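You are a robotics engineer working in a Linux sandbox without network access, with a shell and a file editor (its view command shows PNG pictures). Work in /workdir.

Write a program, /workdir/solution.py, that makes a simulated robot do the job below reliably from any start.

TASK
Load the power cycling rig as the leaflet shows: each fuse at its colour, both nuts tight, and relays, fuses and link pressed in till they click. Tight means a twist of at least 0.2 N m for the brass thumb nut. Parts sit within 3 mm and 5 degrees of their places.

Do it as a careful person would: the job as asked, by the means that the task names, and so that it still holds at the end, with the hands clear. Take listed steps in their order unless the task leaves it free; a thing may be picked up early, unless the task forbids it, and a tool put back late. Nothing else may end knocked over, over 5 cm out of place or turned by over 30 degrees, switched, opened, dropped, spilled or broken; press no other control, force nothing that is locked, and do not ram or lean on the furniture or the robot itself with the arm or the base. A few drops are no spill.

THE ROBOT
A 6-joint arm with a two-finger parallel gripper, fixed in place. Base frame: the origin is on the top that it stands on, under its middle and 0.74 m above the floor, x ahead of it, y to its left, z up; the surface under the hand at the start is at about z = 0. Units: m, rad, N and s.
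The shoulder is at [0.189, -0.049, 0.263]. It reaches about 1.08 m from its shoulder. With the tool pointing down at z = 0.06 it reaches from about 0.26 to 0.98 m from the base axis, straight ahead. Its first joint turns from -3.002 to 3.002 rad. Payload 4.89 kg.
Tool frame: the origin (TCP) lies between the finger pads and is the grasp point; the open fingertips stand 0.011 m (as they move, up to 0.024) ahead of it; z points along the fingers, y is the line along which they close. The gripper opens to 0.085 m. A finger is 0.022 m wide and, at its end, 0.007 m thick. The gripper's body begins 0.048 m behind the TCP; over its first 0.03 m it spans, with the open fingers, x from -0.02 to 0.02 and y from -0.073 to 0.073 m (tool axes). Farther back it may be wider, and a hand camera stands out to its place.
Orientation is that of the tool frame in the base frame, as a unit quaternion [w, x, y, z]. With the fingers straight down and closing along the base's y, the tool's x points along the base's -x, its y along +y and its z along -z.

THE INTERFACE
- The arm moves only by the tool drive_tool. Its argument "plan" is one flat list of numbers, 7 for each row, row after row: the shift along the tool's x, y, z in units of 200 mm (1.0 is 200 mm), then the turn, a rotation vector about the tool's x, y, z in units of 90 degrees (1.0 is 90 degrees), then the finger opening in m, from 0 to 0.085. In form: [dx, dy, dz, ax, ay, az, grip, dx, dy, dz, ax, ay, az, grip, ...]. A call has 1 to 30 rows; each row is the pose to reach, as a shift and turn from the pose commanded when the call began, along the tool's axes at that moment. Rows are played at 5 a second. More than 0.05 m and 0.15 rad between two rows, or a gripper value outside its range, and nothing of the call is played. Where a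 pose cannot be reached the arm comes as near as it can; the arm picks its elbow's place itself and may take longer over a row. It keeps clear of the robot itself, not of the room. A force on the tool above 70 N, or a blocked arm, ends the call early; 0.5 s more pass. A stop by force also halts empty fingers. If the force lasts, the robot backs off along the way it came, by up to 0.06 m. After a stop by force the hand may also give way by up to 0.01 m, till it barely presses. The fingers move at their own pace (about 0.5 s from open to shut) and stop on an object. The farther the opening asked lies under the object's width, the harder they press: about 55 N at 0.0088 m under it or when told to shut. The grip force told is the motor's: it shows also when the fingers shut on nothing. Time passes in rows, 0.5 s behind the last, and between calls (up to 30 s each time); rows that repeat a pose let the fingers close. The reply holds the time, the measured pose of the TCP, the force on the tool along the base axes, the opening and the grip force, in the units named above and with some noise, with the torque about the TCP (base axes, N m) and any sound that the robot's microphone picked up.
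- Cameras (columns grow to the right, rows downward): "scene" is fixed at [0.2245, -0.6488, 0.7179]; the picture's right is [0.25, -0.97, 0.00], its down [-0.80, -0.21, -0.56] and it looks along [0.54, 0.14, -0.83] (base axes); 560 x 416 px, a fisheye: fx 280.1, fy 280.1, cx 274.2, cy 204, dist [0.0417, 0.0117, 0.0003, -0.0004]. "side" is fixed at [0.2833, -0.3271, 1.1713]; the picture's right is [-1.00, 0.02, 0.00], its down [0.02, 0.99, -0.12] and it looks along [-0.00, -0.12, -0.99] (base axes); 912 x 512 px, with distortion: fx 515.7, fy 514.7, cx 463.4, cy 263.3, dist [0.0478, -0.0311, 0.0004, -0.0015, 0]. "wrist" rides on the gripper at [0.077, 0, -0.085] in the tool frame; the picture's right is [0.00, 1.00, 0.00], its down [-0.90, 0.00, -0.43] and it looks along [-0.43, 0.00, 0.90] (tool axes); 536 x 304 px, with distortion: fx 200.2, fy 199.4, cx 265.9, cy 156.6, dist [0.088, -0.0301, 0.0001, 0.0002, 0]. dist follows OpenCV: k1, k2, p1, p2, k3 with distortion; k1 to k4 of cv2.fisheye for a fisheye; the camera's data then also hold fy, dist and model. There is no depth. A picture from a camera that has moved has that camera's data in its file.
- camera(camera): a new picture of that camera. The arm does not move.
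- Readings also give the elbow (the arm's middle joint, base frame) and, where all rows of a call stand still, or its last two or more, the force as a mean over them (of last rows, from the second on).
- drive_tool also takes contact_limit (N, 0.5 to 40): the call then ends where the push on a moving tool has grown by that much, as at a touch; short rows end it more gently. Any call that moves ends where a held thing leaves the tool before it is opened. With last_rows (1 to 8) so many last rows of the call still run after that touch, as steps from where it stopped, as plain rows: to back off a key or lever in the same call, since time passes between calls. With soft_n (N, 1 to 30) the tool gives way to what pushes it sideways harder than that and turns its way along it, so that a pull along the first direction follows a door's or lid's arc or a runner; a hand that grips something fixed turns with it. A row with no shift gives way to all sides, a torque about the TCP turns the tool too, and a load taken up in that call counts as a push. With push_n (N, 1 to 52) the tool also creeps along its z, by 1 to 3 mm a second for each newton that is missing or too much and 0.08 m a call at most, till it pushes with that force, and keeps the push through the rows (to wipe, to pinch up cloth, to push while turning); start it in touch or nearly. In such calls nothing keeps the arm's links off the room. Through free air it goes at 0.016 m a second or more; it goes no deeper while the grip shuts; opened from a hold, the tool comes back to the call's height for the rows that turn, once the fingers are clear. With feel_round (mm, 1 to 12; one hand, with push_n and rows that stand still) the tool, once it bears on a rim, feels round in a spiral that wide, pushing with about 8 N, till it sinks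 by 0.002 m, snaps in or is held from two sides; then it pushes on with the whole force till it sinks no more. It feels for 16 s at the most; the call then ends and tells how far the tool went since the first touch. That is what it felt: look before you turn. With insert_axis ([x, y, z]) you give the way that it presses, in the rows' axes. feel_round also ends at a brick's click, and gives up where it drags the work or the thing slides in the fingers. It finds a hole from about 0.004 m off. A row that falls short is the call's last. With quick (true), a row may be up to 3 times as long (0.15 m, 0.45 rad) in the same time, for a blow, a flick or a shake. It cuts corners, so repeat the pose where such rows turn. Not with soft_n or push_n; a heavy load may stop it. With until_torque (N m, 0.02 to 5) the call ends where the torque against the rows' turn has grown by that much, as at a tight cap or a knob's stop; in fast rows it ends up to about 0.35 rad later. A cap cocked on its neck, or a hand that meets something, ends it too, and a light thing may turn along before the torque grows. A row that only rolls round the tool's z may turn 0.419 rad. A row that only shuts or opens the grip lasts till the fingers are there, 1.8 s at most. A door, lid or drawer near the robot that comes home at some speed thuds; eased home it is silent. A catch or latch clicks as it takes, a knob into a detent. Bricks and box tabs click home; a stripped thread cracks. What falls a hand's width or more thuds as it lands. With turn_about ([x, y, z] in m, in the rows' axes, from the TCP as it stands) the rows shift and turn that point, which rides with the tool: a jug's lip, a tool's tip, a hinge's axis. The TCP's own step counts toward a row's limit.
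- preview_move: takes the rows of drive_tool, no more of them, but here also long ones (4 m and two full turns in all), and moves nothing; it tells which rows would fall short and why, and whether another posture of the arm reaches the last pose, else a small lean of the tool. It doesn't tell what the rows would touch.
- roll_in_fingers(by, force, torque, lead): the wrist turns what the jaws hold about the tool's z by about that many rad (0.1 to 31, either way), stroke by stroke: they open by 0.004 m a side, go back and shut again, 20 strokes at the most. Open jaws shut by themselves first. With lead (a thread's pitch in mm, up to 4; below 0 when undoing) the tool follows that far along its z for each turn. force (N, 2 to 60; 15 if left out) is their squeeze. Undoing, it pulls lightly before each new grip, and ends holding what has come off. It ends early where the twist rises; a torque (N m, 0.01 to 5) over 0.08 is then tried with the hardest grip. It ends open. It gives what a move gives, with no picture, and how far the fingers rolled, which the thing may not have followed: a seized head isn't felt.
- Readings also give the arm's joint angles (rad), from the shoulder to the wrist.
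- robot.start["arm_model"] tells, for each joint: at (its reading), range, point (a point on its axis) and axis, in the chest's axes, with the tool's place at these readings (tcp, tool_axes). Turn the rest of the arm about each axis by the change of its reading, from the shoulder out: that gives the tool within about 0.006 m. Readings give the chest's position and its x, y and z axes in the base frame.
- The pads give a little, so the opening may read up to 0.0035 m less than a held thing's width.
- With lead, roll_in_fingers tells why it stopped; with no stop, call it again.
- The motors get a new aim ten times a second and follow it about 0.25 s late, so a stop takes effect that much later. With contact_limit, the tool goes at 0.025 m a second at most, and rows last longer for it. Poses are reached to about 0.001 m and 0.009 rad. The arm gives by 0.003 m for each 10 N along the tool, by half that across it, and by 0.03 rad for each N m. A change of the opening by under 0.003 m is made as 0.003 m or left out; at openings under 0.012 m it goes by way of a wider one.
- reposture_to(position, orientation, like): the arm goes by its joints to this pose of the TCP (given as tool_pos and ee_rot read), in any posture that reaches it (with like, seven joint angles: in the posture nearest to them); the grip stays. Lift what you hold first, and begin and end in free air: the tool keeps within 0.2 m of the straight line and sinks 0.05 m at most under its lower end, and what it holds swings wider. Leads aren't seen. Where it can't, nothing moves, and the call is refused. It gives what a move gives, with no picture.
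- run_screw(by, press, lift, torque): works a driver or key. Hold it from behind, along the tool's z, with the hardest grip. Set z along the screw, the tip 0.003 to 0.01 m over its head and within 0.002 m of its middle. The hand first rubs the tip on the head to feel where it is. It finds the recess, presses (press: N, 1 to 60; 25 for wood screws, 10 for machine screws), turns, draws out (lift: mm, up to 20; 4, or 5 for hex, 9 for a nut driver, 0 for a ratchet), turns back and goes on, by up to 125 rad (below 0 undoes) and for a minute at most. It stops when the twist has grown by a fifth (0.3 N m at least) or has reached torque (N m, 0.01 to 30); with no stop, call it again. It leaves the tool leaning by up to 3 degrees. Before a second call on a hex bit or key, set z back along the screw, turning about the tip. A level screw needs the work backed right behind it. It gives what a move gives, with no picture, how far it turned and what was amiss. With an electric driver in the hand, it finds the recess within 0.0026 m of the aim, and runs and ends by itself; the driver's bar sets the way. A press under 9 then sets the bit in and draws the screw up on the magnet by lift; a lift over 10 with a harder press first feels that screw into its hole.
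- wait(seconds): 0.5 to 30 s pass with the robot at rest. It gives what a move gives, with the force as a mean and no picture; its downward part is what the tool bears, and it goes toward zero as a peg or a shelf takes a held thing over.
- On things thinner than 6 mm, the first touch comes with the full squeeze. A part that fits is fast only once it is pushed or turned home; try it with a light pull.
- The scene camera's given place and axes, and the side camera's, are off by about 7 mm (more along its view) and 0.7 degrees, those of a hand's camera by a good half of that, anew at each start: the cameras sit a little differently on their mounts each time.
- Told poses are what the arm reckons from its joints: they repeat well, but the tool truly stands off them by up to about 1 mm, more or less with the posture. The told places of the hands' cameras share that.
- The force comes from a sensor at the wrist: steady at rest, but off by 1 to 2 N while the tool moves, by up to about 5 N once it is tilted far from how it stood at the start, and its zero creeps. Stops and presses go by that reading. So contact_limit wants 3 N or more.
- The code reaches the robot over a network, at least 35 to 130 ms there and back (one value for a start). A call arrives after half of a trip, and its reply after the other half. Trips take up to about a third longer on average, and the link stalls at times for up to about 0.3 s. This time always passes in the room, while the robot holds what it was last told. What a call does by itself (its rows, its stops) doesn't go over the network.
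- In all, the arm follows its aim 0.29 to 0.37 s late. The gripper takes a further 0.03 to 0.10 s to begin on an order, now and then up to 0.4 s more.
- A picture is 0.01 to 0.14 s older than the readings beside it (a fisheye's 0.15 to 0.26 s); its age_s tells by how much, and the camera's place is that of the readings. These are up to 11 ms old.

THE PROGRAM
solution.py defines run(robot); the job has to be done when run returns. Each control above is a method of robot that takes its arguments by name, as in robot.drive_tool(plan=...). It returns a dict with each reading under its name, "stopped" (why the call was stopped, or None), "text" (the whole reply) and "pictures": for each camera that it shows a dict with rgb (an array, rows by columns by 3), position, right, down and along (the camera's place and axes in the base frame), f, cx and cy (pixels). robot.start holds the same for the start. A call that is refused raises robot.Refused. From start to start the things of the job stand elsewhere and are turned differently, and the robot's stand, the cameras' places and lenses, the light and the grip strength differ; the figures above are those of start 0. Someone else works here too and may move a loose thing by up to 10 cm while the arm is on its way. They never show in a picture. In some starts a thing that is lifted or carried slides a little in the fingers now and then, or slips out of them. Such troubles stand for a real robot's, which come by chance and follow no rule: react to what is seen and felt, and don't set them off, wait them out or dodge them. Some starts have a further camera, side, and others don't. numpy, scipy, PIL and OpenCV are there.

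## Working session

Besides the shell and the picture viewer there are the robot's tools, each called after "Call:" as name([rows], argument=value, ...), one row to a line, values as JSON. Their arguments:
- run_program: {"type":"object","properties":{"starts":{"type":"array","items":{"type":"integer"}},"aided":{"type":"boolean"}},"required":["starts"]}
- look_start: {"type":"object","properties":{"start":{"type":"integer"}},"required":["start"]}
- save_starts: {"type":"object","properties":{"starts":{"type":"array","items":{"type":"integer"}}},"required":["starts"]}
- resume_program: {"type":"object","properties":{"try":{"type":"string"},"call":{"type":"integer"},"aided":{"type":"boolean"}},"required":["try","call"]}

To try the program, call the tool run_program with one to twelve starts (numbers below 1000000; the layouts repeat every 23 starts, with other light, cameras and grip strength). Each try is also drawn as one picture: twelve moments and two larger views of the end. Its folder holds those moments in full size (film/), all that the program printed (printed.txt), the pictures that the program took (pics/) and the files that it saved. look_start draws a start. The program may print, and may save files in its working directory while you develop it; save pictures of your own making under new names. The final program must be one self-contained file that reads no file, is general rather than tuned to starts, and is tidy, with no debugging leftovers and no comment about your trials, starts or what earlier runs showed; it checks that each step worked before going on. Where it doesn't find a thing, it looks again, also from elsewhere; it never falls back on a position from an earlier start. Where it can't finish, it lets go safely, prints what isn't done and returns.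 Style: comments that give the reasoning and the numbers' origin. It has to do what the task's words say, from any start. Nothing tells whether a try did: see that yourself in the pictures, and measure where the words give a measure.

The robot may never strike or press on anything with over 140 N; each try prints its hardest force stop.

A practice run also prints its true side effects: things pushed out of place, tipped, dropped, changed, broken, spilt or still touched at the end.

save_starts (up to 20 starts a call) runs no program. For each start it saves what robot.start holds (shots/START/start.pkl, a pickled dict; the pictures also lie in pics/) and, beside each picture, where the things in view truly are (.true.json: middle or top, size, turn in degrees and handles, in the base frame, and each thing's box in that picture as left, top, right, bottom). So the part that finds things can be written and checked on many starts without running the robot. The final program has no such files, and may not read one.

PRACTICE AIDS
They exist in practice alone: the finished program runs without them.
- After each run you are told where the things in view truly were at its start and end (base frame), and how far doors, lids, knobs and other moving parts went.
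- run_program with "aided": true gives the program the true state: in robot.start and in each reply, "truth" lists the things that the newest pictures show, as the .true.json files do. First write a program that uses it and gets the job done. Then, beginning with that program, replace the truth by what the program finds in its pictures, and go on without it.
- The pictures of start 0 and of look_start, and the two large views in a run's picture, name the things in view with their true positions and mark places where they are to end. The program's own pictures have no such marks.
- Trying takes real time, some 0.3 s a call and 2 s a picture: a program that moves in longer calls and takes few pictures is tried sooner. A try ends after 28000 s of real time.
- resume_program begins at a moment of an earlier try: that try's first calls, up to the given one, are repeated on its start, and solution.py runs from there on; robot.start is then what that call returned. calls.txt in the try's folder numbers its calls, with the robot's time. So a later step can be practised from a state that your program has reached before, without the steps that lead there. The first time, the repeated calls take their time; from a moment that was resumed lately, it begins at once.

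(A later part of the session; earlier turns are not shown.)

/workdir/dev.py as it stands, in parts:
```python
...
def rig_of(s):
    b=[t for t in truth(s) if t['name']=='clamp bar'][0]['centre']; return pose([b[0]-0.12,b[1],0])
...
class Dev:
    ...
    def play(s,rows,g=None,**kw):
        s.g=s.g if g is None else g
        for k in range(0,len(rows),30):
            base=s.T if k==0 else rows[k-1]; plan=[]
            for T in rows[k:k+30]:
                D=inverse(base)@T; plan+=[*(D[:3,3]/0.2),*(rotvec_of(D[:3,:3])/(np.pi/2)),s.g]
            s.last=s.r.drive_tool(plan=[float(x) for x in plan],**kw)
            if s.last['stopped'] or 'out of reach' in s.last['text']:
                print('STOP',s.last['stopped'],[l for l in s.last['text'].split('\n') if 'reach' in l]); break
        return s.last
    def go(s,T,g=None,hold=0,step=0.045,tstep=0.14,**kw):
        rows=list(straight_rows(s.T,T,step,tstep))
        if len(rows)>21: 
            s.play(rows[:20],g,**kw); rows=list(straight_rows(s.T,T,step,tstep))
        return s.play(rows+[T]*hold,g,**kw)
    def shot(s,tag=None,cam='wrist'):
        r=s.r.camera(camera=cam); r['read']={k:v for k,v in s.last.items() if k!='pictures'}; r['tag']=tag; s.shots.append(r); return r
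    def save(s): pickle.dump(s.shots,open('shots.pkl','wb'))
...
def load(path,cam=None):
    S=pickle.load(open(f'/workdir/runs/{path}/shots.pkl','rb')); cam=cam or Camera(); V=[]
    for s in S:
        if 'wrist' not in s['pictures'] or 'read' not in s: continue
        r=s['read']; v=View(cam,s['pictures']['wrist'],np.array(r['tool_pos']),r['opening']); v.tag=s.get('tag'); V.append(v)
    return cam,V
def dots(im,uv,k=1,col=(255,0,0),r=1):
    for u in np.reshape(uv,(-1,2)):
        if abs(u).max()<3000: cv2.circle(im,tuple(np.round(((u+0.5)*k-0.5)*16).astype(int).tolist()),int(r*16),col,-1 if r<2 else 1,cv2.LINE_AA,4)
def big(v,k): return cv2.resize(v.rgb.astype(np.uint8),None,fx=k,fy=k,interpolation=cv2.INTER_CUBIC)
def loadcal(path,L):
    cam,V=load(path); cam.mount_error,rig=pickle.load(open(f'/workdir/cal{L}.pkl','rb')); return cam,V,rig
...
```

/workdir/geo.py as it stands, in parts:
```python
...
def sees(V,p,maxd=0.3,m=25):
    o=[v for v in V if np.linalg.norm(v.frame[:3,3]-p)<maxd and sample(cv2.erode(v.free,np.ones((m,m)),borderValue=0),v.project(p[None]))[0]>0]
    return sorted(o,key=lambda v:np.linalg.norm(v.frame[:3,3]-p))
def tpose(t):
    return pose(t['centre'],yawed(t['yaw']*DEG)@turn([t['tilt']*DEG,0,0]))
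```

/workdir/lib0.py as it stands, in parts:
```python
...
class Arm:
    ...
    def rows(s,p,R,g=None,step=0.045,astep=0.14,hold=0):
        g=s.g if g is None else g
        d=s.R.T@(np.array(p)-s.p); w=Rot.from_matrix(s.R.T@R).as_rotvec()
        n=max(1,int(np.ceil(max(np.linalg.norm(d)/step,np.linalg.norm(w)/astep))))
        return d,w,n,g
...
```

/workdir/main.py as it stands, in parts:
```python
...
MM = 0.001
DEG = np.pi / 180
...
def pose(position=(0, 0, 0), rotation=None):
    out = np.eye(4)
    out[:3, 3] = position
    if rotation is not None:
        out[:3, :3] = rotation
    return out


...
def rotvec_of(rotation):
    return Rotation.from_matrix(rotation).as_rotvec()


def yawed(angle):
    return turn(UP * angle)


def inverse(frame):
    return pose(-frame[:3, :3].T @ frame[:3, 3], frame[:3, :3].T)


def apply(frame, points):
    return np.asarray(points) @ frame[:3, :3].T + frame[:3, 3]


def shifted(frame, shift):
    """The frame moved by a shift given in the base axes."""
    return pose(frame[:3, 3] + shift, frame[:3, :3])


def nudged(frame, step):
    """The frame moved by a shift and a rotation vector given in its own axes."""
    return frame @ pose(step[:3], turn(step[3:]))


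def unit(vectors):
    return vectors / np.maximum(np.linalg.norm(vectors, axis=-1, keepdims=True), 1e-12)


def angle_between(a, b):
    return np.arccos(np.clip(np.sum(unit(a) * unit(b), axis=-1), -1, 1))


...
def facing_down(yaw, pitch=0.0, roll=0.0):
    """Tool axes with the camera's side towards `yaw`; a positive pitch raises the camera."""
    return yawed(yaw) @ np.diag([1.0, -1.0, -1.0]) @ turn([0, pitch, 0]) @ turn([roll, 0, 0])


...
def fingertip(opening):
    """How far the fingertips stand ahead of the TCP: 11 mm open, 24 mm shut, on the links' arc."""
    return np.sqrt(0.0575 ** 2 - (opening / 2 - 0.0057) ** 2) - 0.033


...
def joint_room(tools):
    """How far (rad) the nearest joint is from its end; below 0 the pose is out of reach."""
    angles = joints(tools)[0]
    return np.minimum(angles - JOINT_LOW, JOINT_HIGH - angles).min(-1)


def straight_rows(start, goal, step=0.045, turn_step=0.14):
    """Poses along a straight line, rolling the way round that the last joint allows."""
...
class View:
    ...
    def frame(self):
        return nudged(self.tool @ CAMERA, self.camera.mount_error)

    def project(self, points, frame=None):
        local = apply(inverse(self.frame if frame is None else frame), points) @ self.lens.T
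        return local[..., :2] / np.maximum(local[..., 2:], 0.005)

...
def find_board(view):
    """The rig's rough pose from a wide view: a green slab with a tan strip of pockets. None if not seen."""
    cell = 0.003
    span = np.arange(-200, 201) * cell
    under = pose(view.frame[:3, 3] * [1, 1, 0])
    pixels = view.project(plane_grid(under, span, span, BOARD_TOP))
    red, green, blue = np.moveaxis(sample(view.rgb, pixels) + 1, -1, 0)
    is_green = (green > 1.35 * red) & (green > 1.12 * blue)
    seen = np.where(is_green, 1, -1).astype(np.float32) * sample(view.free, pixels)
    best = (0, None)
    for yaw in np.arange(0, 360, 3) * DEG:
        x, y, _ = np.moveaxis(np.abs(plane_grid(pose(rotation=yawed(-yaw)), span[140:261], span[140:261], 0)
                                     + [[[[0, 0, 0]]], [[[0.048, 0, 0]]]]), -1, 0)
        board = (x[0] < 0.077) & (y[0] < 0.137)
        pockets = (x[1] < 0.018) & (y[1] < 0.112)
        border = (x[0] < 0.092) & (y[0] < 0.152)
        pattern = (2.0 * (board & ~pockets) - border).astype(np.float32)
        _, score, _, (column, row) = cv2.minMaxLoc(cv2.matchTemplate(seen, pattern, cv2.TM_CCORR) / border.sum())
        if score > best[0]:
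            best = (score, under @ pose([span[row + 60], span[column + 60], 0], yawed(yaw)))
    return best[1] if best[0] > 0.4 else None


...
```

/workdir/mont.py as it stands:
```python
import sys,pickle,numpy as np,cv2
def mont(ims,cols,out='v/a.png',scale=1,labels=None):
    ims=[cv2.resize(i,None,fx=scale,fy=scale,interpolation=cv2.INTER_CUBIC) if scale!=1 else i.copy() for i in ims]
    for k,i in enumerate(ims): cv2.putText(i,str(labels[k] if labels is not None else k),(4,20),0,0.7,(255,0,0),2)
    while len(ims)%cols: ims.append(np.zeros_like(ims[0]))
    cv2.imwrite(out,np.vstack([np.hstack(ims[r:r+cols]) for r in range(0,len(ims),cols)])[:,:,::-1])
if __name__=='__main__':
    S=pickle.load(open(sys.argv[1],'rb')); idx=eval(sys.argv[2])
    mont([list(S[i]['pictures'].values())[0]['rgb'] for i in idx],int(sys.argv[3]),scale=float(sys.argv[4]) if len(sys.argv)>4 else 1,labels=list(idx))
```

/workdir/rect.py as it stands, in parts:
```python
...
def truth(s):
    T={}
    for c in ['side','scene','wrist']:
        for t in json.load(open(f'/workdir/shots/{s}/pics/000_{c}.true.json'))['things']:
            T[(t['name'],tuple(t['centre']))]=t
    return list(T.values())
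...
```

View /workdir/v/a.png

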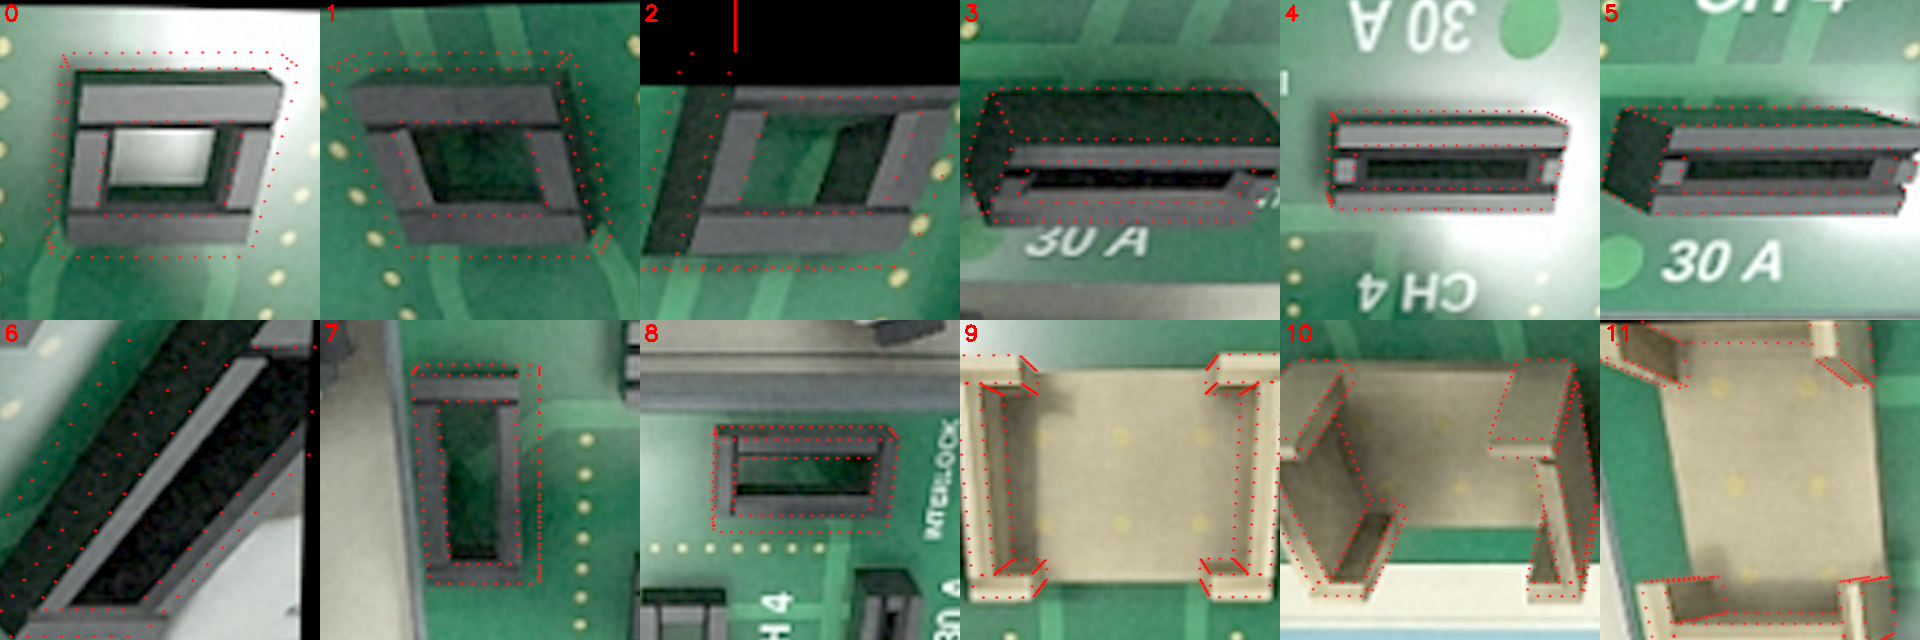

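```bash
cd /workdir
python3 - <<'E'
from dev import *
for t in truth(0): print(t['name'],t['centre'],t['yaw'],t['tilt'])
print(pickle.load(open('cal0.pkl','rb')))
import glob,json
print(json.load(open(glob.glob('shots/0/pics/*side*.true.json')[0]))[:2] if glob.glob('shots/0/pics/*side*.true.json') else 0)
E
ls runs runs/008_start0; head -20 runs/008_start0/calls.txt
```

```text
test module [0.255, -0.777, 0.015] -100.0 0
heat sink [0.269, -0.682, 0.019] 45.0 0
test module [0.317, -0.624, 0.015] 83.0 0
heat sink [0.308, -0.762, 0.019] 80.0 0
test module [0.451, -0.59, 0.013] 46.0 14
heat sink [0.45, -0.727, 0.017] 171.0 16
test module [0.365, -0.757, 0.015] 109.0 0
heat sink [0.444, -0.642, 0.018] -174.0 22
clamp bar [0.364, -0.44, 0.021] 90.0 0
plug-in relay [0.295, -0.276, 0.016] -165.0 90
orange fuse [0.38, -0.107, 0.013] 176.0 90
plug-in relay [0.267, -0.187, 0.016] -45.0 90
yellow fuse [0.429, -0.245, 0.013] -54.0 90
plug-in relay [0.278, -0.147, 0.016] -82.0 90
red fuse [0.367, -0.05, 0.01] -161.0 102
plug-in relay [0.316, -0.08, 0.016] -141.0 90
(array([-0.0033,  0.0042, -0.0035,  0.005 , -0.0046, -0.0002]), array([[ 1.    ,  0.0009,  0.    ,  0.2446],
       [-0.0009,  1.    ,  0.    , -0.44  ],
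       [ 0.    ,  0.    ,  1.    , -0.0003],
       [ 0.    ,  0.    ,  0.    ,  1.    ]]))
runs:
003_start0
004_start0
005_start0
006_start0
007_start0
008_start0
008_start13
008_start15
008_start5

runs/008_start0:
calls.txt
film
film.png
pics
printed.txt
shots.pkl
solution.py
1 1.1 s drive_tool
2 3.3 s drive_tool
3 3.5 s camera
4 5.5 s drive_tool
5 5.7 s camera
6 7.9 s drive_tool
7 8.0 s camera
8 10.1 s drive_tool
9 10.3 s camera
10 12.4 s drive_tool
11 12.6 s camera
12 15.9 s drive_tool
13 16.1 s camera
14 17.6 s drive_tool
15 17.8 s camera
16 19.3 s drive_tool
17 19.5 s camera
18 21.0 s drive_tool
19 21.2 s camera
20 22.8 s drive_toolTraceback (most recent call last):
  File "<stdin>", line 5, in <module>
KeyError: slice(None, 2, None)
```

View /workdir/start0/pics/000_side.png

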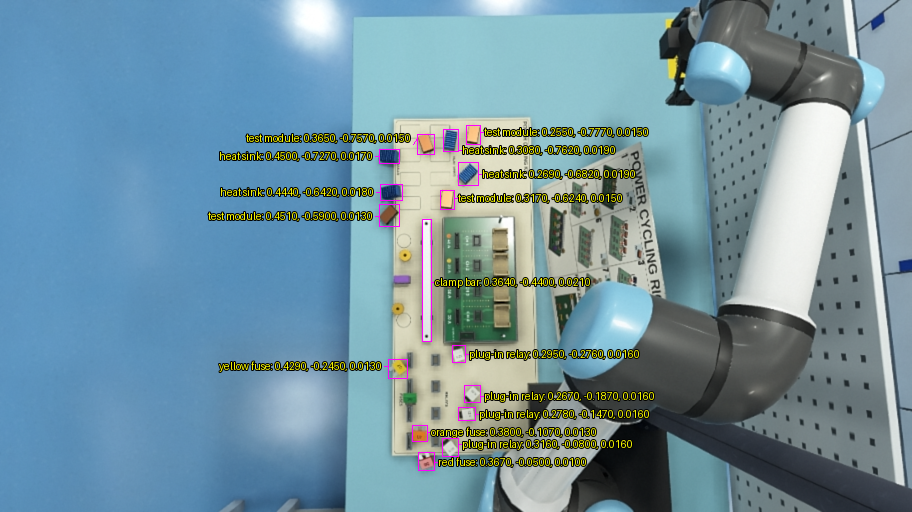

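```bash
cd /workdir && cat > exp.py <<'E'
from geo import *
rig0=pickle.load(open('/workdir/cal0.pkl','rb'))[1]
OFF=rig0[:3,3]-rig_of(0)[:3,3]
TR=[shifted(tpose(t),OFF) for t in truth(0)]
FLIP=pose(rotation=yawed(np.pi))
class X(Dev):
    def fast(s,T,g=None,hold=0): return s.go(T,g,hold,step=0.1,tstep=0.3,quick=True)
    def over(s,T,g=None,z=0.16):
        A=s.T; A[2,3]=max(A[2,3],z); s.go(A); B=T.copy(); B[2,3]=max(z,B[2,3]); s.fast(B,g)
    def grip(s,g,n=2): return s.play([s.T]*n,g)
    def line(s,T,step=0.01,hold=1,**kw): return s.go(T,hold=hold,step=step,**kw)
    def rigsay(s,t=''):
        r=s.last; p=apply(inverse(rig0),r['tool_pos'])*1000
        print(t,'t',r['time'],'p',p.round(1),'F',r.get('mean force',r['ft_force']),'M',r['wrist_torque'],'w',r['opening'],r['grip_force'],r['stopped'],{k:v for k,v in r.items() if k not in ('stopped','text','time','tool_pos','ee_rot','ft_force','mean force','wrist_torque','opening','grip_force','joint angles','elbow',"joints allow a turn about the tool's z of",'chest position','chest axes','pictures','truth')})
def best(Ts): return max(Ts,key=lambda T:joint_room(T))
def top_grasp(h,w,clear=2): # part centre frame -> tool; fingertips `clear` above the bottom
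    return pose([0,0,(-h/2+clear)*MM+fingertip(w*MM)],np.diag([1.,-1,-1]))
E
cat > solution.py <<'E'
import sys
sys.path.insert(0,'/workdir')
from exp import *
def run(robot):
    a=X(robot)
    T=a.T; T[2,3]=0.36; a.go(T)
    a.fast(pose([0.35,-0.6,0.3],facing_down(np.pi)))
    for n,(k,ch,h,z,err) in enumerate([(2,0,14,33.6,0),(6,1,14,33.6,1.5),(4,2,14,33.6,0),(0,3,14,33.6,0),(1,0,22,47.6,0),(3,1,22,47.6,0),(5,2,22,47.6,0),(7,3,22,47.6,0)]):
        G=top_grasp(h,26,2.5); P=TR[k]
        T=best([P@G,P@FLIP@G]); up=nudged(T,[0,0,-0.04,0,0,0])
        a.over(up,0.05); a.go(up); a.line(T,0.02); a.grip(0.0); a.rigsay('gripped')
        a.line(shifted(T,[0,0,0.03]),0.02); a.rigsay('lifted')
        if n in(0,4): a.shot('held')
        Q=rig0@pose([-0.046,CHANNELS[ch]+err*MM,(z+h/2)*MM],yawed(90*DEG))
        T=best([Q@G,Q@FLIP@G]); a.over(T); a.go(shifted(T,[0,0,(58-z)*MM]),hold=2); a.rigsay('above')
        if n in(0,4): a.shot('above')
        a.line(shifted(T,[0,0,-0.004]),0.005,hold=0,contact_limit=6); a.rigsay('down'); 
        if n==0: print(a.last['text'])
        a.play([a.T]*3); a.rigsay('rest')
        a.grip(0.034); a.rigsay('open'); a.line(shifted(a.T,[0,0,0.04]),0.02); a.rigsay('up')
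    a.shot('end'); a.save()
E
```

```text
(no output)
```

Call:
run_program(starts=[0])

```text
start 0: the program ran to its end; ended at 159 s after 111 calls; force stops 1, the hardest at 70 N; side effects: none; picture: runs/009_start0/film.png
truly, at the start (base frame, m): test module middle [0.255, -0.777, 0.015], turned -100.0 degrees; heat sink middle [0.269, -0.682, 0.019], turned 45.0 degrees; test module middle [0.317, -0.624, 0.015], turned 83.0 degrees; heat sink middle [0.308, -0.762, 0.019], turned 80.0 degrees; test module middle [0.451, -0.59, 0.013], turned 46.0 degrees; heat sink middle [0.45, -0.727, 0.017], turned 171.0 degrees; test module middle [0.365, -0.757, 0.015], turned 109.0 degrees; heat sink middle [0.444, -0.642, 0.018], turned -174.0 degrees; clamp bar middle [0.364, -0.44, 0.021], turned 90.0 degrees; plug-in relay middle [0.295, -0.276, 0.016], turned -165.0 degrees; orange fuse middle [0.38, -0.107, 0.013], turned 176.0 degrees; plug-in relay middle [0.267, -0.187, 0.016], turned -45.0 degrees; yellow fuse middle [0.429, -0.245, 0.013], turned -54.0 degrees; plug-in relay middle [0.278, -0.147, 0.016], turned -82.0 degrees; red fuse middle [0.367, -0.05, 0.01], turned -161.0 degrees; plug-in relay middle [0.316, -0.08, 0.016], turned -141.0 degrees
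truly, at the end (base frame, m): test module middle [0.262, -0.779, 0.015], turned -99.0 degrees; heat sink middle [0.199, -0.524, 0.061], turned 91.0 degrees; test module middle [0.199, -0.525, 0.043], turned 90.0 degrees; heat sink middle [0.298, -0.764, 0.021], turned 88.0 degrees; test module middle [0.199, -0.414, 0.052], turned 90.0 degrees; heat sink middle [0.198, -0.38, 0.069], turned 89.0 degrees; test module middle [0.198, -0.468, 0.043], turned 90.0 degrees; heat sink middle [0.199, -0.345, 0.073], turned 90.0 degrees; clamp bar middle [0.364, -0.44, 0.021], turned 90.0 degrees; plug-in relay middle [0.295, -0.276, 0.016], turned -165.0 degrees; orange fuse middle [0.38, -0.107, 0.013], turned 176.0 degrees; plug-in relay middle [0.267, -0.187, 0.016], turned -45.0 degrees; yellow fuse middle [0.429, -0.245, 0.013], turned -54.0 degrees; plug-in relay middle [0.278, -0.147, 0.016], turned -82.0 degrees; red fuse middle [0.368, -0.051, 0.009], turned -162.0 degrees; plug-in relay middle [0.316, -0.08, 0.016], turned -141.0 degrees
{'stops so far': '1, the hardest at 70 N'}
STOP stopped in row 2: the force on the tool changed by as much as was asked; the commanded pose now lies on the row's line, as far along as the tool got []
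down t 134.7 p [-46.2  29.2  92.4] F [-0.2, 1.3, 3.4] M [-0.06, -0.08, 0.01] w 0.0261 55.0 stopped in row 2: the force on the tool changed by as much as was asked; the commanded pose now lies on the row's line, as far along as the tool got {'stops so far': '1, the hardest at 70 N', 'stopped in row 2': "the force on the tool changed by as much as was asked; the commanded pose now lies on the row's line, as far along as the tool got"}
rest t 136.0 p [-46.2  29.2  92.4] F [-0.11, 1.26, 3.22] M [-0.06, -0.11, 0.02] w 0.0261 54.9 None {'stops so far': '1, the hardest at 70 N'}
open t 138.3 p [-45.9  29.2  91.2] F [-0.12, 0.37, 0.54] M [-0.07, -0.01, -0.01] w 0.0343 0.0 None {'stops so far': '1, the hardest at 70 N'}
up t 139.6 p [-46.8  29.7 131.9] F [-0.3, 0.1, -0.3] M [-0.01, -0.05, 0.02] w 0.0343 0.0 None {'stops so far': '1, the hardest at 70 N'}
gripped t 146.6 p [ 199.4 -196.    37.9] F [-1.91, 7.77, 12.14] M [0.03, 0.08, -0.01] w 0.0261 54.6 None {'stops so far': '1, the hardest at 70 N'}
lifted t 148.0 p [ 199.4 -196.3   57.3] F [-0.2, 1.1, -1.2] M [-0.19, -0.05, 0.0] w 0.0261 54.4 None {'stops so far': '1, the hardest at 70 N'}
above t 152.8 p [-45.9  89.   94.1] F [0.56, 20.93, 33.81] M [-0.04, -0.11, 0.04] w 0.0261 55.5 None {'stops so far': '1, the hardest at 70 N'}
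STOP stopped in row 2: the force on the tool changed by as much as was asked; the commanded pose now lies on the row's line, as far along as the tool got []
down t 153.9 p [-46.1  88.5  94.4] F [-0.3, 3.9, 3.9] M [0.02, -0.01, 0.05] w 0.0261 54.6 stopped in row 2: the force on the tool changed by as much as was asked; the commanded pose now lies on the row's line, as far along as the tool got {'stops so far': '1, the hardest at 70 N', 'stopped in row 2': "the force on the tool changed by as much as was asked; the commanded pose now lies on the row's line, as far along as the tool got"}
rest t 155.2 p [-46.3  88.1  94.6] F [0.51, 5.99, 5.0] M [0.1, -0.11, 0.11] w 0.0261 55.1 None {'stops so far': '1, the hardest at 70 N'}
open t 157.4 p [-46.3  88.2  94.5] F [0.0, 0.21, 0.07] M [0.03, -0.01, 0.0] w 0.0347 0.0 None {'stops so far': '1, the hardest at 70 N'}
up t 159.0 p [-46.3  86.3 134.3] F [-0.3, 0.3, -0.2] M [-0.05, -0.08, -0.02] w 0.0347 0.0 None {'stops so far': '1, the hardest at 70 N'}
```

```bash
cd /workdir && sed -e "s/{'stops so far.*//" -e 's/stopped in row \([0-9]*\): the force on the tool changed.*/CONTACT \1/' runs/009_start0/printed.txt | cut -c1-260 | head -95
```

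```text
gripped t 9.8 p [  73.6 -184.3   34.7] F [0.13, 0.13, 0.52] M [0.02, 0.03, 0.01] w 0.0261 54.5 None {}
lifted t 11.1 p [  73.8 -183.8   64.3] F [0.1, -0.1, -1.3] M [0.0, 0.01, -0.02] w 0.0261 54.7 None {}
above t 15.7 p [-45.2 -84.6  84.1] F [-0.34, -0.63, -0.58] M [0.07, 0.0, -0.03] w 0.0261 54.8 None {}
STOP CONTACT 6
down t 17.6 p [-46.  -84.6  67.3] F [0.4, 0.2, 1.2] M [0.04, -0.03, 0.02] w 0.0261 54.4 CONTACT 6
time: 17.6
tool_pos: [0.1985, -0.5246, 0.067]
ee_rot: [0.002, 0.708, 0.707, -0.001]
ft_force: [0.4, 0.2, 1.2]
wrist_torque: [0.04, -0.03, 0.02]
opening: 0.0261
grip_force: 54.4
joint angles: [-1.564, 0.508, 0.0, 2.046, 2.559, 1.569, 0.009]
elbow: [0.0691, -0.2069, 0.634]
joints allow a turn about the tool's z of: [2.967, -2.967]
chest position: [0.0, 0.0, 0.263]
chest axes: [[1.0, 0.0, 0.0], [0.0, 1.0, 0.0], [0.0, 0.0, 1.0]]
CONTACT 6
rest t 19.0 p [-46.1 -84.6  67.3] F [0.23, -0.02, 0.74] M [0.03, -0.02, 0.01] w 0.0261 54.4 None {}
open t 20.3 p [-46.1 -84.6  67.3] F [0.02, -0.19, 0.53] M [0.08, 0.0, 0.01] w 0.0347 0.1 None {}
up t 21.9 p [-46.1 -84.  107.2] F [-0.6, 0.0, -0.8] M [0.0, -0.09, -0.02] w 0.0347 0.0 None {}
gripped t 29.2 p [ 121.6 -317.4   34.5] F [0.02, -0.13, 0.6] M [0.07, -0.03, 0.02] w 0.0261 54.2 None {}
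lifted t 30.6 p [ 120.8 -317.5   64.6] F [0.1, 0.2, -0.8] M [-0.02, 0.02, 0.0] w 0.0261 54.2 None {}
above t 35.3 p [-45.5 -27.6  84.7] F [0.21, -0.65, -0.75] M [0.05, 0.06, 0.02] w 0.0261 54.2 None {}
STOP CONTACT 6
down t 37.4 p [-46.3 -28.4  62.3] F [1.0, -2.4, 0.1] M [-0.1, 0.01, 0.0] w 0.0261 54.2 CONTACT 6
rest t 38.8 p [-46.3 -28.3  62.4] F [1.77, -4.69, -0.36] M [-0.09, -0.01, -0.06] w 0.0261 54.5 None {}
open t 40.6 p [-46.3 -28.4  62.3] F [0.14, -0.07, 0.2] M [-0.02, 0.01, 0.02] w 0.0347 0.1 None {}
up t 42.1 p [-46.9 -26.4 102.1] F [0.3, -0.2, -0.7] M [0.01, 0.02, -0.02] w 0.0347 0.0 None {}
gripped t 49.5 p [ 209.9 -153.4   32.7] F [0.07, 0.03, 1.85] M [0.11, 0.02, -0.03] w 0.0265 54.8 None {}
lifted t 50.8 p [ 210.5 -152.6   61.8] F [-0.2, -0.3, -0.9] M [0.06, 0.0, 0.0] w 0.0265 54.3 None {}
above t 55.4 p [-45.8  28.   84.6] F [-0.51, -0.64, -0.34] M [0.07, 0.02, 0.02] w 0.0265 54.3 None {}
STOP CONTACT 3
down t 56.7 p [-45.8  28.3  80.4] F [0.3, 1.1, 0.2] M [-0.03, 0.04, 0.0] w 0.0265 54.0 CONTACT 3
rest t 58.0 p [-45.8  28.1  80.6] F [0.12, 0.47, 0.01] M [-0.01, -0.01, 0.02] w 0.0265 54.4 None {}
open t 59.5 p [-45.8  28.   80.6] F [0.32, 0.17, 0.12] M [-0.03, 0.03, 0.0] w 0.0347 0.0 None {}
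up t 60.8 p [-45.8  28.1 121. ] F [0.5, 0.2, -0.2] M [-0.04, 0.07, -0.02] w 0.0347 0.1 None {}
gripped t 67.6 p [  11.  -339.1   45.7] F [-2.24, 2.93, 21.16] M [0.16, -0.03, 0.0] w 0.0 44.4 None {}
STOP stopped in row 2: the held thing left the tool; the commanded pose is now the measured one []
lifted t 68.7 p [  11.5 -335.1   53.7] F [-0.1, 0.5, 0.1] M [-0.07, -0.03, -0.02] w 0.0 40.7 stopped in row 2: the held thing left the tool; the commanded pose is now the measured one {'stopped in row 2': 'the held thing left the tool; the commanded pose is no
above t 75.0 p [-45.9  84.8  84. ] F [-0.08, -0.16, -0.08] M [-0.03, -0.06, 0.01] w 0.0 41.1 None {}
STOP CONTACT 6
down t 77.3 p [-46.1  83.5  59.8] F [-0.1, 2.9, 9.2] M [0.03, 0.01, -0.02] w 0.0 41.6 CONTACT 6
rest t 78.7 p [-46.1  83.5  59.8] F [-0.01, -0.03, 0.45] M [0.05, -0.01, 0.01] w 0.0 41.2 None {}
open t 80.0 p [-46.1  83.5  59.8] F [0.01, 0.16, 0.15] M [-0.05, -0.01, -0.02] w 0.0339 0.1 None {}
up t 81.6 p [-46.1  83.5  99.5] F [0.0, 0.4, -0.6] M [-0.03, -0.01, -0.02] w 0.0339 0.0 None {}
gripped t 88.5 p [  24.9 -241.3   34.9] F [-0.16, 0.19, 0.33] M [0.02, -0.01, 0.0] w 0.0261 54.6 None {}
lifted t 89.9 p [  25.2 -242.3   64.6] F [0.4, 0.5, -0.3] M [-0.06, 0.05, -0.02] w 0.0261 54.7 None {}
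above t 94.5 p [-46.7 -84.6  84.6] F [-0.07, -0.31, -0.33] M [0.02, -0.04, -0.01] w 0.0261 54.6 None {}
STOP CONTACT 3
down t 95.8 p [-46.5 -84.2  82.5] F [-0.4, 0.5, 0.6] M [0.03, -0.1, 0.01] w 0.0261 55.3 CONTACT 3
rest t 97.2 p [-46.5 -84.2  82.5] F [-0.16, 0.3, 0.49] M [0.02, -0.04, 0.01] w 0.0261 54.3 None {}
open t 98.5 p [-46.5 -84.2  82.4] F [-0.31, -0.02, 0.27] M [-0.01, -0.05, 0.02] w 0.0343 0.0 None {}
up t 100.1 p [-46.5 -84.7 122.9] F [-0.1, 0.1, -0.6] M [-0.01, -0.02, -0.01] w 0.0343 0.0 None {}
STOP stopped in row 1: the force on the tool passed its limit at 70 N (the readings are from after the stop); the commanded pose is now the measured one []
gripped t 106.4 p [  61.5 -325.    58.4] F [-10.9, 14.77, 39.47] M [0.03, -0.01, 0.0] w 0.0101 0.1 stopped in row 1: the force on the tool passed its limit at 70 N (the readings are from after the stop); the commanded pose is now the measured one 
lifted t 107.5 p [  63.8 -322.2   63.7] F [-0.8, -0.2, -0.5] M [0.02, -0.14, 0.0] w 0.0 43.4 None 
above t 112.2 p [-46.5 -27.8  85.2] F [-0.03, -0.56, -0.15] M [0.04, 0.01, 0.01] w 0.0 43.6 None 
STOP CONTACT 4
down t 113.8 p [-45.1 -28.3  73.6] F [-0.6, -0.7, 1.3] M [0.03, -0.11, 0.02] w 0.0 45.0 CONTACT 4
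rest t 115.2 p [-45.1 -28.3  73.6] F [-0.22, -0.46, 1.06] M [0.01, -0.08, 0.02] w 0.0 44.7 None 
open t 116.5 p [-45.1 -28.2  73.5] F [-0.31, -0.07, 0.41] M [-0.01, -0.04, 0.01] w 0.0339 0.0 None 
up t 117.9 p [-45.4 -28.  113.7] F [-0.3, 0.0, -0.7] M [0.0, -0.08, -0.02] w 0.0339 0.0 None 
gripped t 126.8 p [ 206.5 -281.9   31.4] F [-0.11, 0.56, -0.34] M [-0.1, -0.06, 0.03] w 0.0261 54.6 None 
lifted t 128.1 p [ 206.7 -283.    62.2] F [-0.6, 0.8, -1.1] M [-0.13, -0.1, 0.01] w 0.0261 54.7 None 
above t 133.7 p [-46.2  29.2  92.6] F [-0.42, 7.9, 22.34] M [-0.15, -0.04, 0.01] w 0.0261 54.7 None 
STOP CONTACT 2
down t 134.7 p [-46.2  29.2  92.4] F [-0.2, 1.3, 3.4] M [-0.06, -0.08, 0.01] w 0.0261 55.0 CONTACT 2
rest t 136.0 p [-46.2  29.2  92.4] F [-0.11, 1.26, 3.22] M [-0.06, -0.11, 0.02] w 0.0261 54.9 None 
open t 138.3 p [-45.9  29.2  91.2] F [-0.12, 0.37, 0.54] M [-0.07, -0.01, -0.01] w 0.0343 0.0 None 
up t 139.6 p [-46.8  29.7 131.9] F [-0.3, 0.1, -0.3] M [-0.01, -0.05, 0.02] w 0.0343 0.0 None 
gripped t 146.6 p [ 199.4 -196.    37.9] F [-1.91, 7.77, 12.14] M [0.03, 0.08, -0.01] w 0.0261 54.6 None 
lifted t 148.0 p [ 199.4 -196.3   57.3] F [-0.2, 1.1, -1.2] M [-0.19, -0.05, 0.0] w 0.0261 54.4 None 
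above t 152.8 p [-45.9  89.   94.1] F [0.56, 20.93, 33.81] M [-0.04, -0.11, 0.04] w 0.0261 55.5 None 
STOP CONTACT 2
down t 153.9 p [-46.1  88.5  94.4] F [-0.3, 3.9, 3.9] M [0.02, -0.01, 0.05] w 0.0261 54.6 CONTACT 2
rest t 155.2 p [-46.3  88.1  94.6] F [0.51, 5.99, 5.0] M [0.1, -0.11, 0.11] w 0.0261 55.1 None 
open t 157.4 p [-46.3  88.2  94.5] F [0.0, 0.21, 0.07] M [0.03, -0.01, 0.0] w 0.0347 0.0 None 
up t 159.0 p [-46.3  86.3 134.3] F [-0.3, 0.3, -0.2] M [-0.05, -0.08, -0.02] w 0.0347 0.0 None 
```

View /workdir/runs/009_start0/film.png

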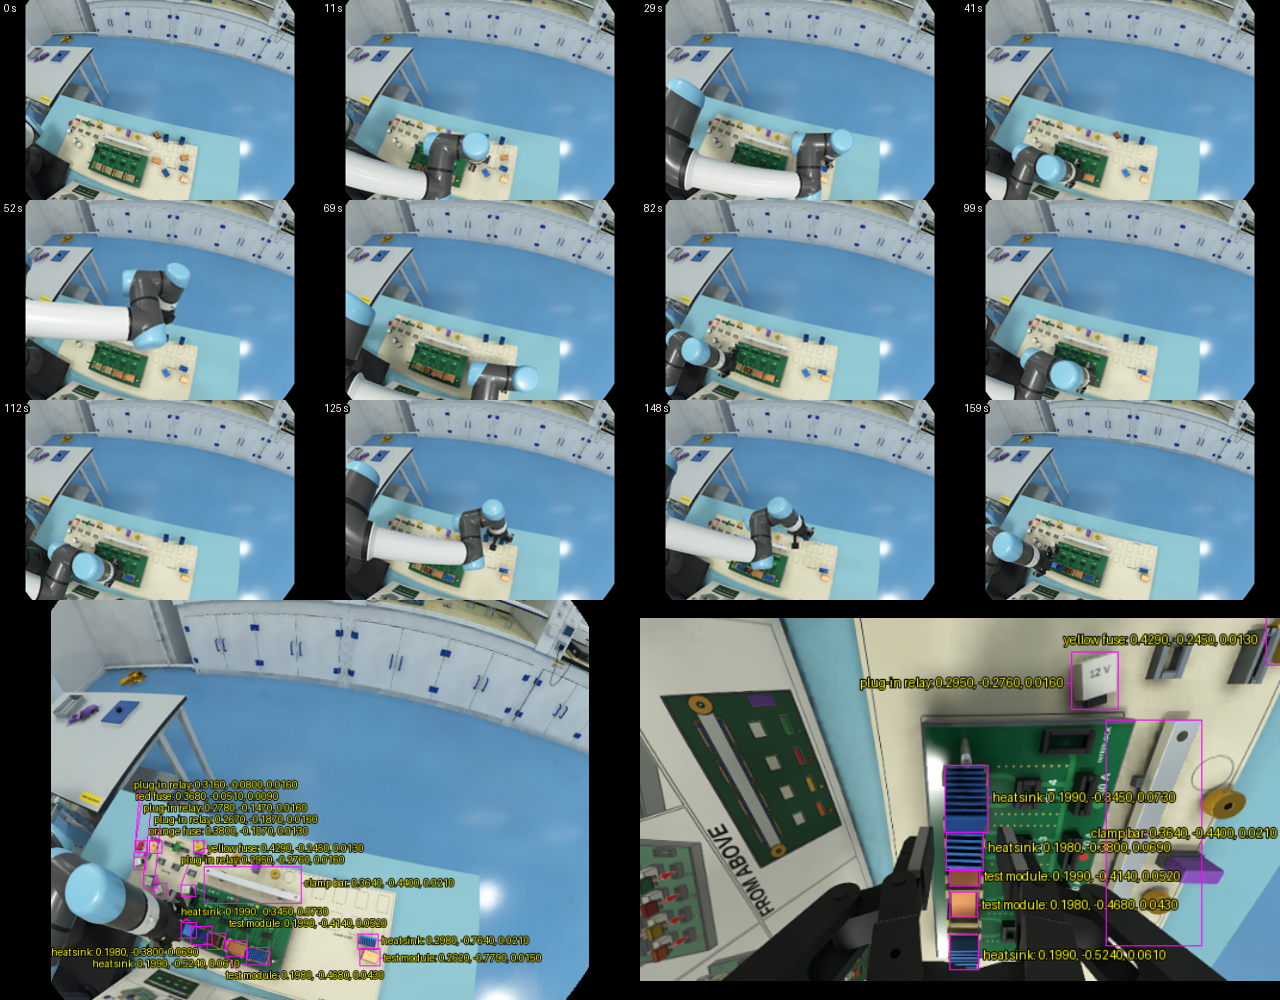

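```bash
cd /workdir
cat > t7.py <<'E'
from geo import *
cam,V,rig=loadcal('005_start0',0); V+=loadcal('006_start0',0)[1][:9]; V+=loadcal('008_start0',0)[1]
ims=[]
for p in ([-46,126,70],[-46,-126,70],[119.5,126,21]):
    c=apply(rig,np.array(p)*MM); vs=sees(V,c,0.25,41)
    vs=sorted(vs,key=lambda v:-np.sin(angle_between(v.frame[:3,3]-c,UP))**(p[2]>30)/np.linalg.norm(v.frame[:3,3]-c))
    for v in vs[:5]:
        d=np.linalg.norm(v.frame[:3,3]-c); s=int((0.11 if p[2]>30 else 0.05)/d*200); k=5
        im=(255*(big(v,k)/255.)**0.6).astype(np.uint8)
        if p[2]>30:
            for z in (31.6,50,70,80,90,100): dots(im,v.project(apply(rig,[p[0]*MM,p[1]*MM,z*MM])),k,r=1.9)
        im=cv2.getRectSubPix(im,(s*k,s*k),tuple(map(float,v.project(c)*k))); ims.append(cv2.resize(im,(360,360),interpolation=cv2.INTER_AREA))
mont(ims,5)
E
python3 t7.py
```

```text
(no output)
```

View /workdir/v/a.png

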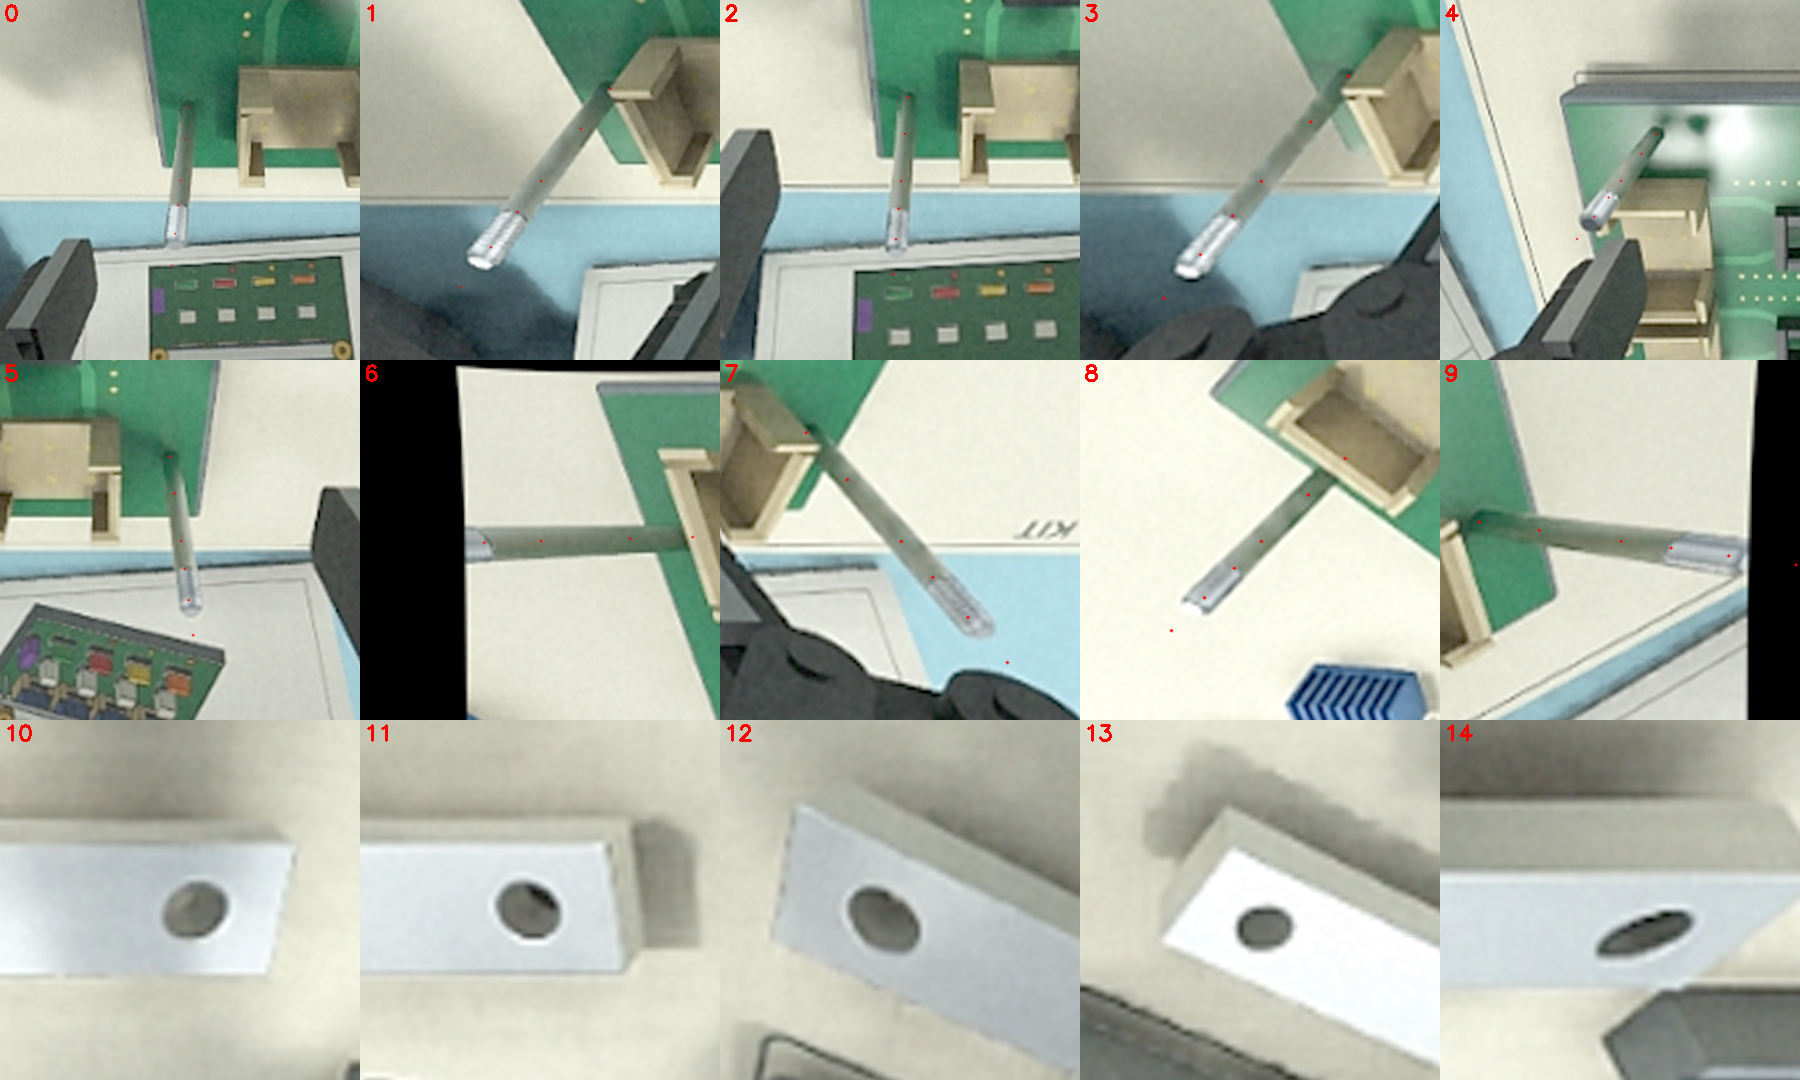

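```bash
cd /workdir
cat > exp.py <<'E'
from geo import *
rig0=pickle.load(open('/workdir/cal0.pkl','rb'))[1]
OFF=rig0[:3,3]-rig_of(0)[:3,3]
TR=[shifted(tpose(t),OFF) for t in truth(0)]
FLIP=pose(rotation=yawed(np.pi))
SKIP=('stopped','text','time','tool_pos','ee_rot','ft_force','mean force','wrist_torque','opening','grip_force','joint angles','elbow',"joints allow a turn about the tool's z of",'chest position','chest axes','pictures','truth','stops so far')
class X(Dev):
    def __init__(s,robot):
        super().__init__(robot); s.aim=s.T; s.g=robot.start['opening'] if robot.start['grip_force']<5 else 0
    def play(s,rows,g=None,**kw):
        s.g=s.g if g is None else g
        for k in range(0,len(rows),30):
            plan=[]
            for T in rows[k:k+30]:
                D=inverse(s.aim)@T; plan+=[*(D[:3,3]/0.2),*(rotvec_of(D[:3,:3])/(np.pi/2)),s.g]
            s.last=s.r.drive_tool(plan=[float(x) for x in plan],**kw); old=s.aim; s.aim=T
            st=s.last['stopped']
            if st and "row's line" in st:
                d=unit(T[:3,3]-old[:3,3]); s.aim=pose(old[:3,3]+d*(d@(s.T[:3,3]-old[:3,3])),T[:3,:3]); break
            if st or 'out of reach' in s.last['text'] or 'push_n' in kw or 'soft_n' in kw:
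                s.aim=s.T; break
        return s.last
    def go(s,T,g=None,hold=0,step=0.045,tstep=0.14,**kw):
        return s.play(list(straight_rows(s.aim,T,step,tstep))+[T]*hold,g,**kw)
    def fast(s,T,g=None,hold=0): return s.go(T,g,hold,step=0.1,tstep=0.3,quick=True)
    def over(s,T,g=None,z=0.16):
        A=s.aim.copy(); A[2,3]=max(A[2,3],z); s.go(A); B=T.copy(); B[2,3]=max(z,B[2,3]); s.fast(B,g)
    def grip(s,g,n=2): return s.play([s.aim]*n,g)
    def line(s,T,step=0.01,hold=1,**kw): return s.go(T,hold=hold,step=step,**kw)
    def exact(s,T):
        s.go(T,hold=2); s.rigsay(' e0')
        s.go(shifted(s.aim,T[:3,3]-s.T[:3,3]),hold=2); print('   left',((s.T[:3,3]-T[:3,3])*1000).round(2))
        return s.aim
    def rigsay(s,t=''):
        r=s.last; p=apply(inverse(rig0),r['tool_pos'])*1000
        extra=[l for l in r['text'].split('\n') if l.split(':')[0] not in SKIP]
        print(t,'t',r['time'],'p',p.round(1),'err',((s.T[:3,3]-s.aim[:3,3])*1000).round(1),(rotvec_of(s.T[:3,:3]@s.aim[:3,:3].T)/DEG).round(1),'F',r.get('mean force',r['ft_force']),'M',r['wrist_torque'],'w',r['opening'],r['grip_force'],[e.replace('the force on the tool changed by as much as was asked; the commanded pose now lies on the row\'s line, as far along as the tool got','CONTACT') for e in extra])
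    def find(s,k):
        r=s.shot('find'); n=truth(0)[k]['name']; tr=r['truth']
        c=[t for t in tr if t['name']==n]
        if not c: print('not seen',n); return TR[k]
        t=min(c,key=lambda t:np.linalg.norm(np.array(t['centre'])-TR[k][:3,3])); 
        if np.linalg.norm(np.array(t['centre'])-truth(0)[k]['centre'])>0.001: print('moved',t)
        return shifted(tpose(t),OFF)
def best(Ts): return max(Ts,key=lambda T:joint_room(T))
def top_grasp(h,w,clear=2): # part centre frame -> tool; fingertips `clear` above the bottom
    return pose([0,0,(-h/2+clear)*MM+fingertip(w*MM)],np.diag([1.,-1,-1]))
E
cat rect.py; python3 -c "
from dev import *
print(truth(0)[4]); print(truth(0)[14])"
```

```text
import pickle,json,numpy as np,cv2
from mont import mont
def proj(c,P):
    R=np.array([c['right'],c['down'],c['along']]); X=(P-c['position'])@R.T
    x=X[...,0]/X[...,2]; y=X[...,1]/X[...,2]; k1,k2,p1,p2,k3=c['dist']; r=x*x+y*y; s=1+k1*r+k2*r*r+k3*r**3
    return np.stack([c['f']*(x*s+2*p1*x*y+p2*(r+2*x*x))+c['cx'],c['fy']*(y*s+p1*(r+2*y*y)+2*p2*x*y)+c['cy']],-1)
def truth(s):
    T={}
    for c in ['side','scene','wrist']:
        for t in json.load(open(f'/workdir/shots/{s}/pics/000_{c}.true.json'))['things']:
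            T[(t['name'],tuple(t['centre']))]=t
    return list(T.values())
if __name__=='__main__':
    ims=[]
    for s in range(23):
        d=pickle.load(open(f'shots/{s}/start.pkl','rb')); c=d['pictures']['side']
        T=truth(s); b=[t for t in T if t['name']=='clamp bar'][0]['centre']
        r=[np.hypot(*t['centre'][:2]) for t in T]; print(s,b,round(min(r),3),round(max(r),3),np.round(np.min([t['centre'] for t in T],0)-b,3)[:2],np.round(np.max([t['centre'] for t in T],0)-b,3)[:2])
        X,Y=np.meshgrid(np.arange(-0.25,0.14,0.0014),np.arange(-0.44,0.44,0.0014),indexing='ij')
        uv=proj(c,np.stack([X+b[0],Y+b[1],0*X+0.018],-1)).astype(np.float32)
        ims.append(cv2.remap(c['rgb'],uv[...,0],uv[...,1],cv2.INTER_CUBIC))
    mont(ims[12:],3,'v/a.png',labels=range(12,23))
{'name': 'test module', 'centre': [0.451, -0.59, 0.013], 'size': [0.04, 0.026, 0.014], 'yaw': 46.0, 'tilt': 14, 'foot_top_z': [0.0, 0.025], 'box': [327, 287, 338, 298]}
{'name': 'red fuse', 'centre': [0.367, -0.05, 0.01], 'size': [0.029, 0.009, 0.032], 'yaw': -161.0, 'tilt': 102, 'foot_top_z': [0.0, 0.019], 'box': [531, 270, 546, 280]}
```

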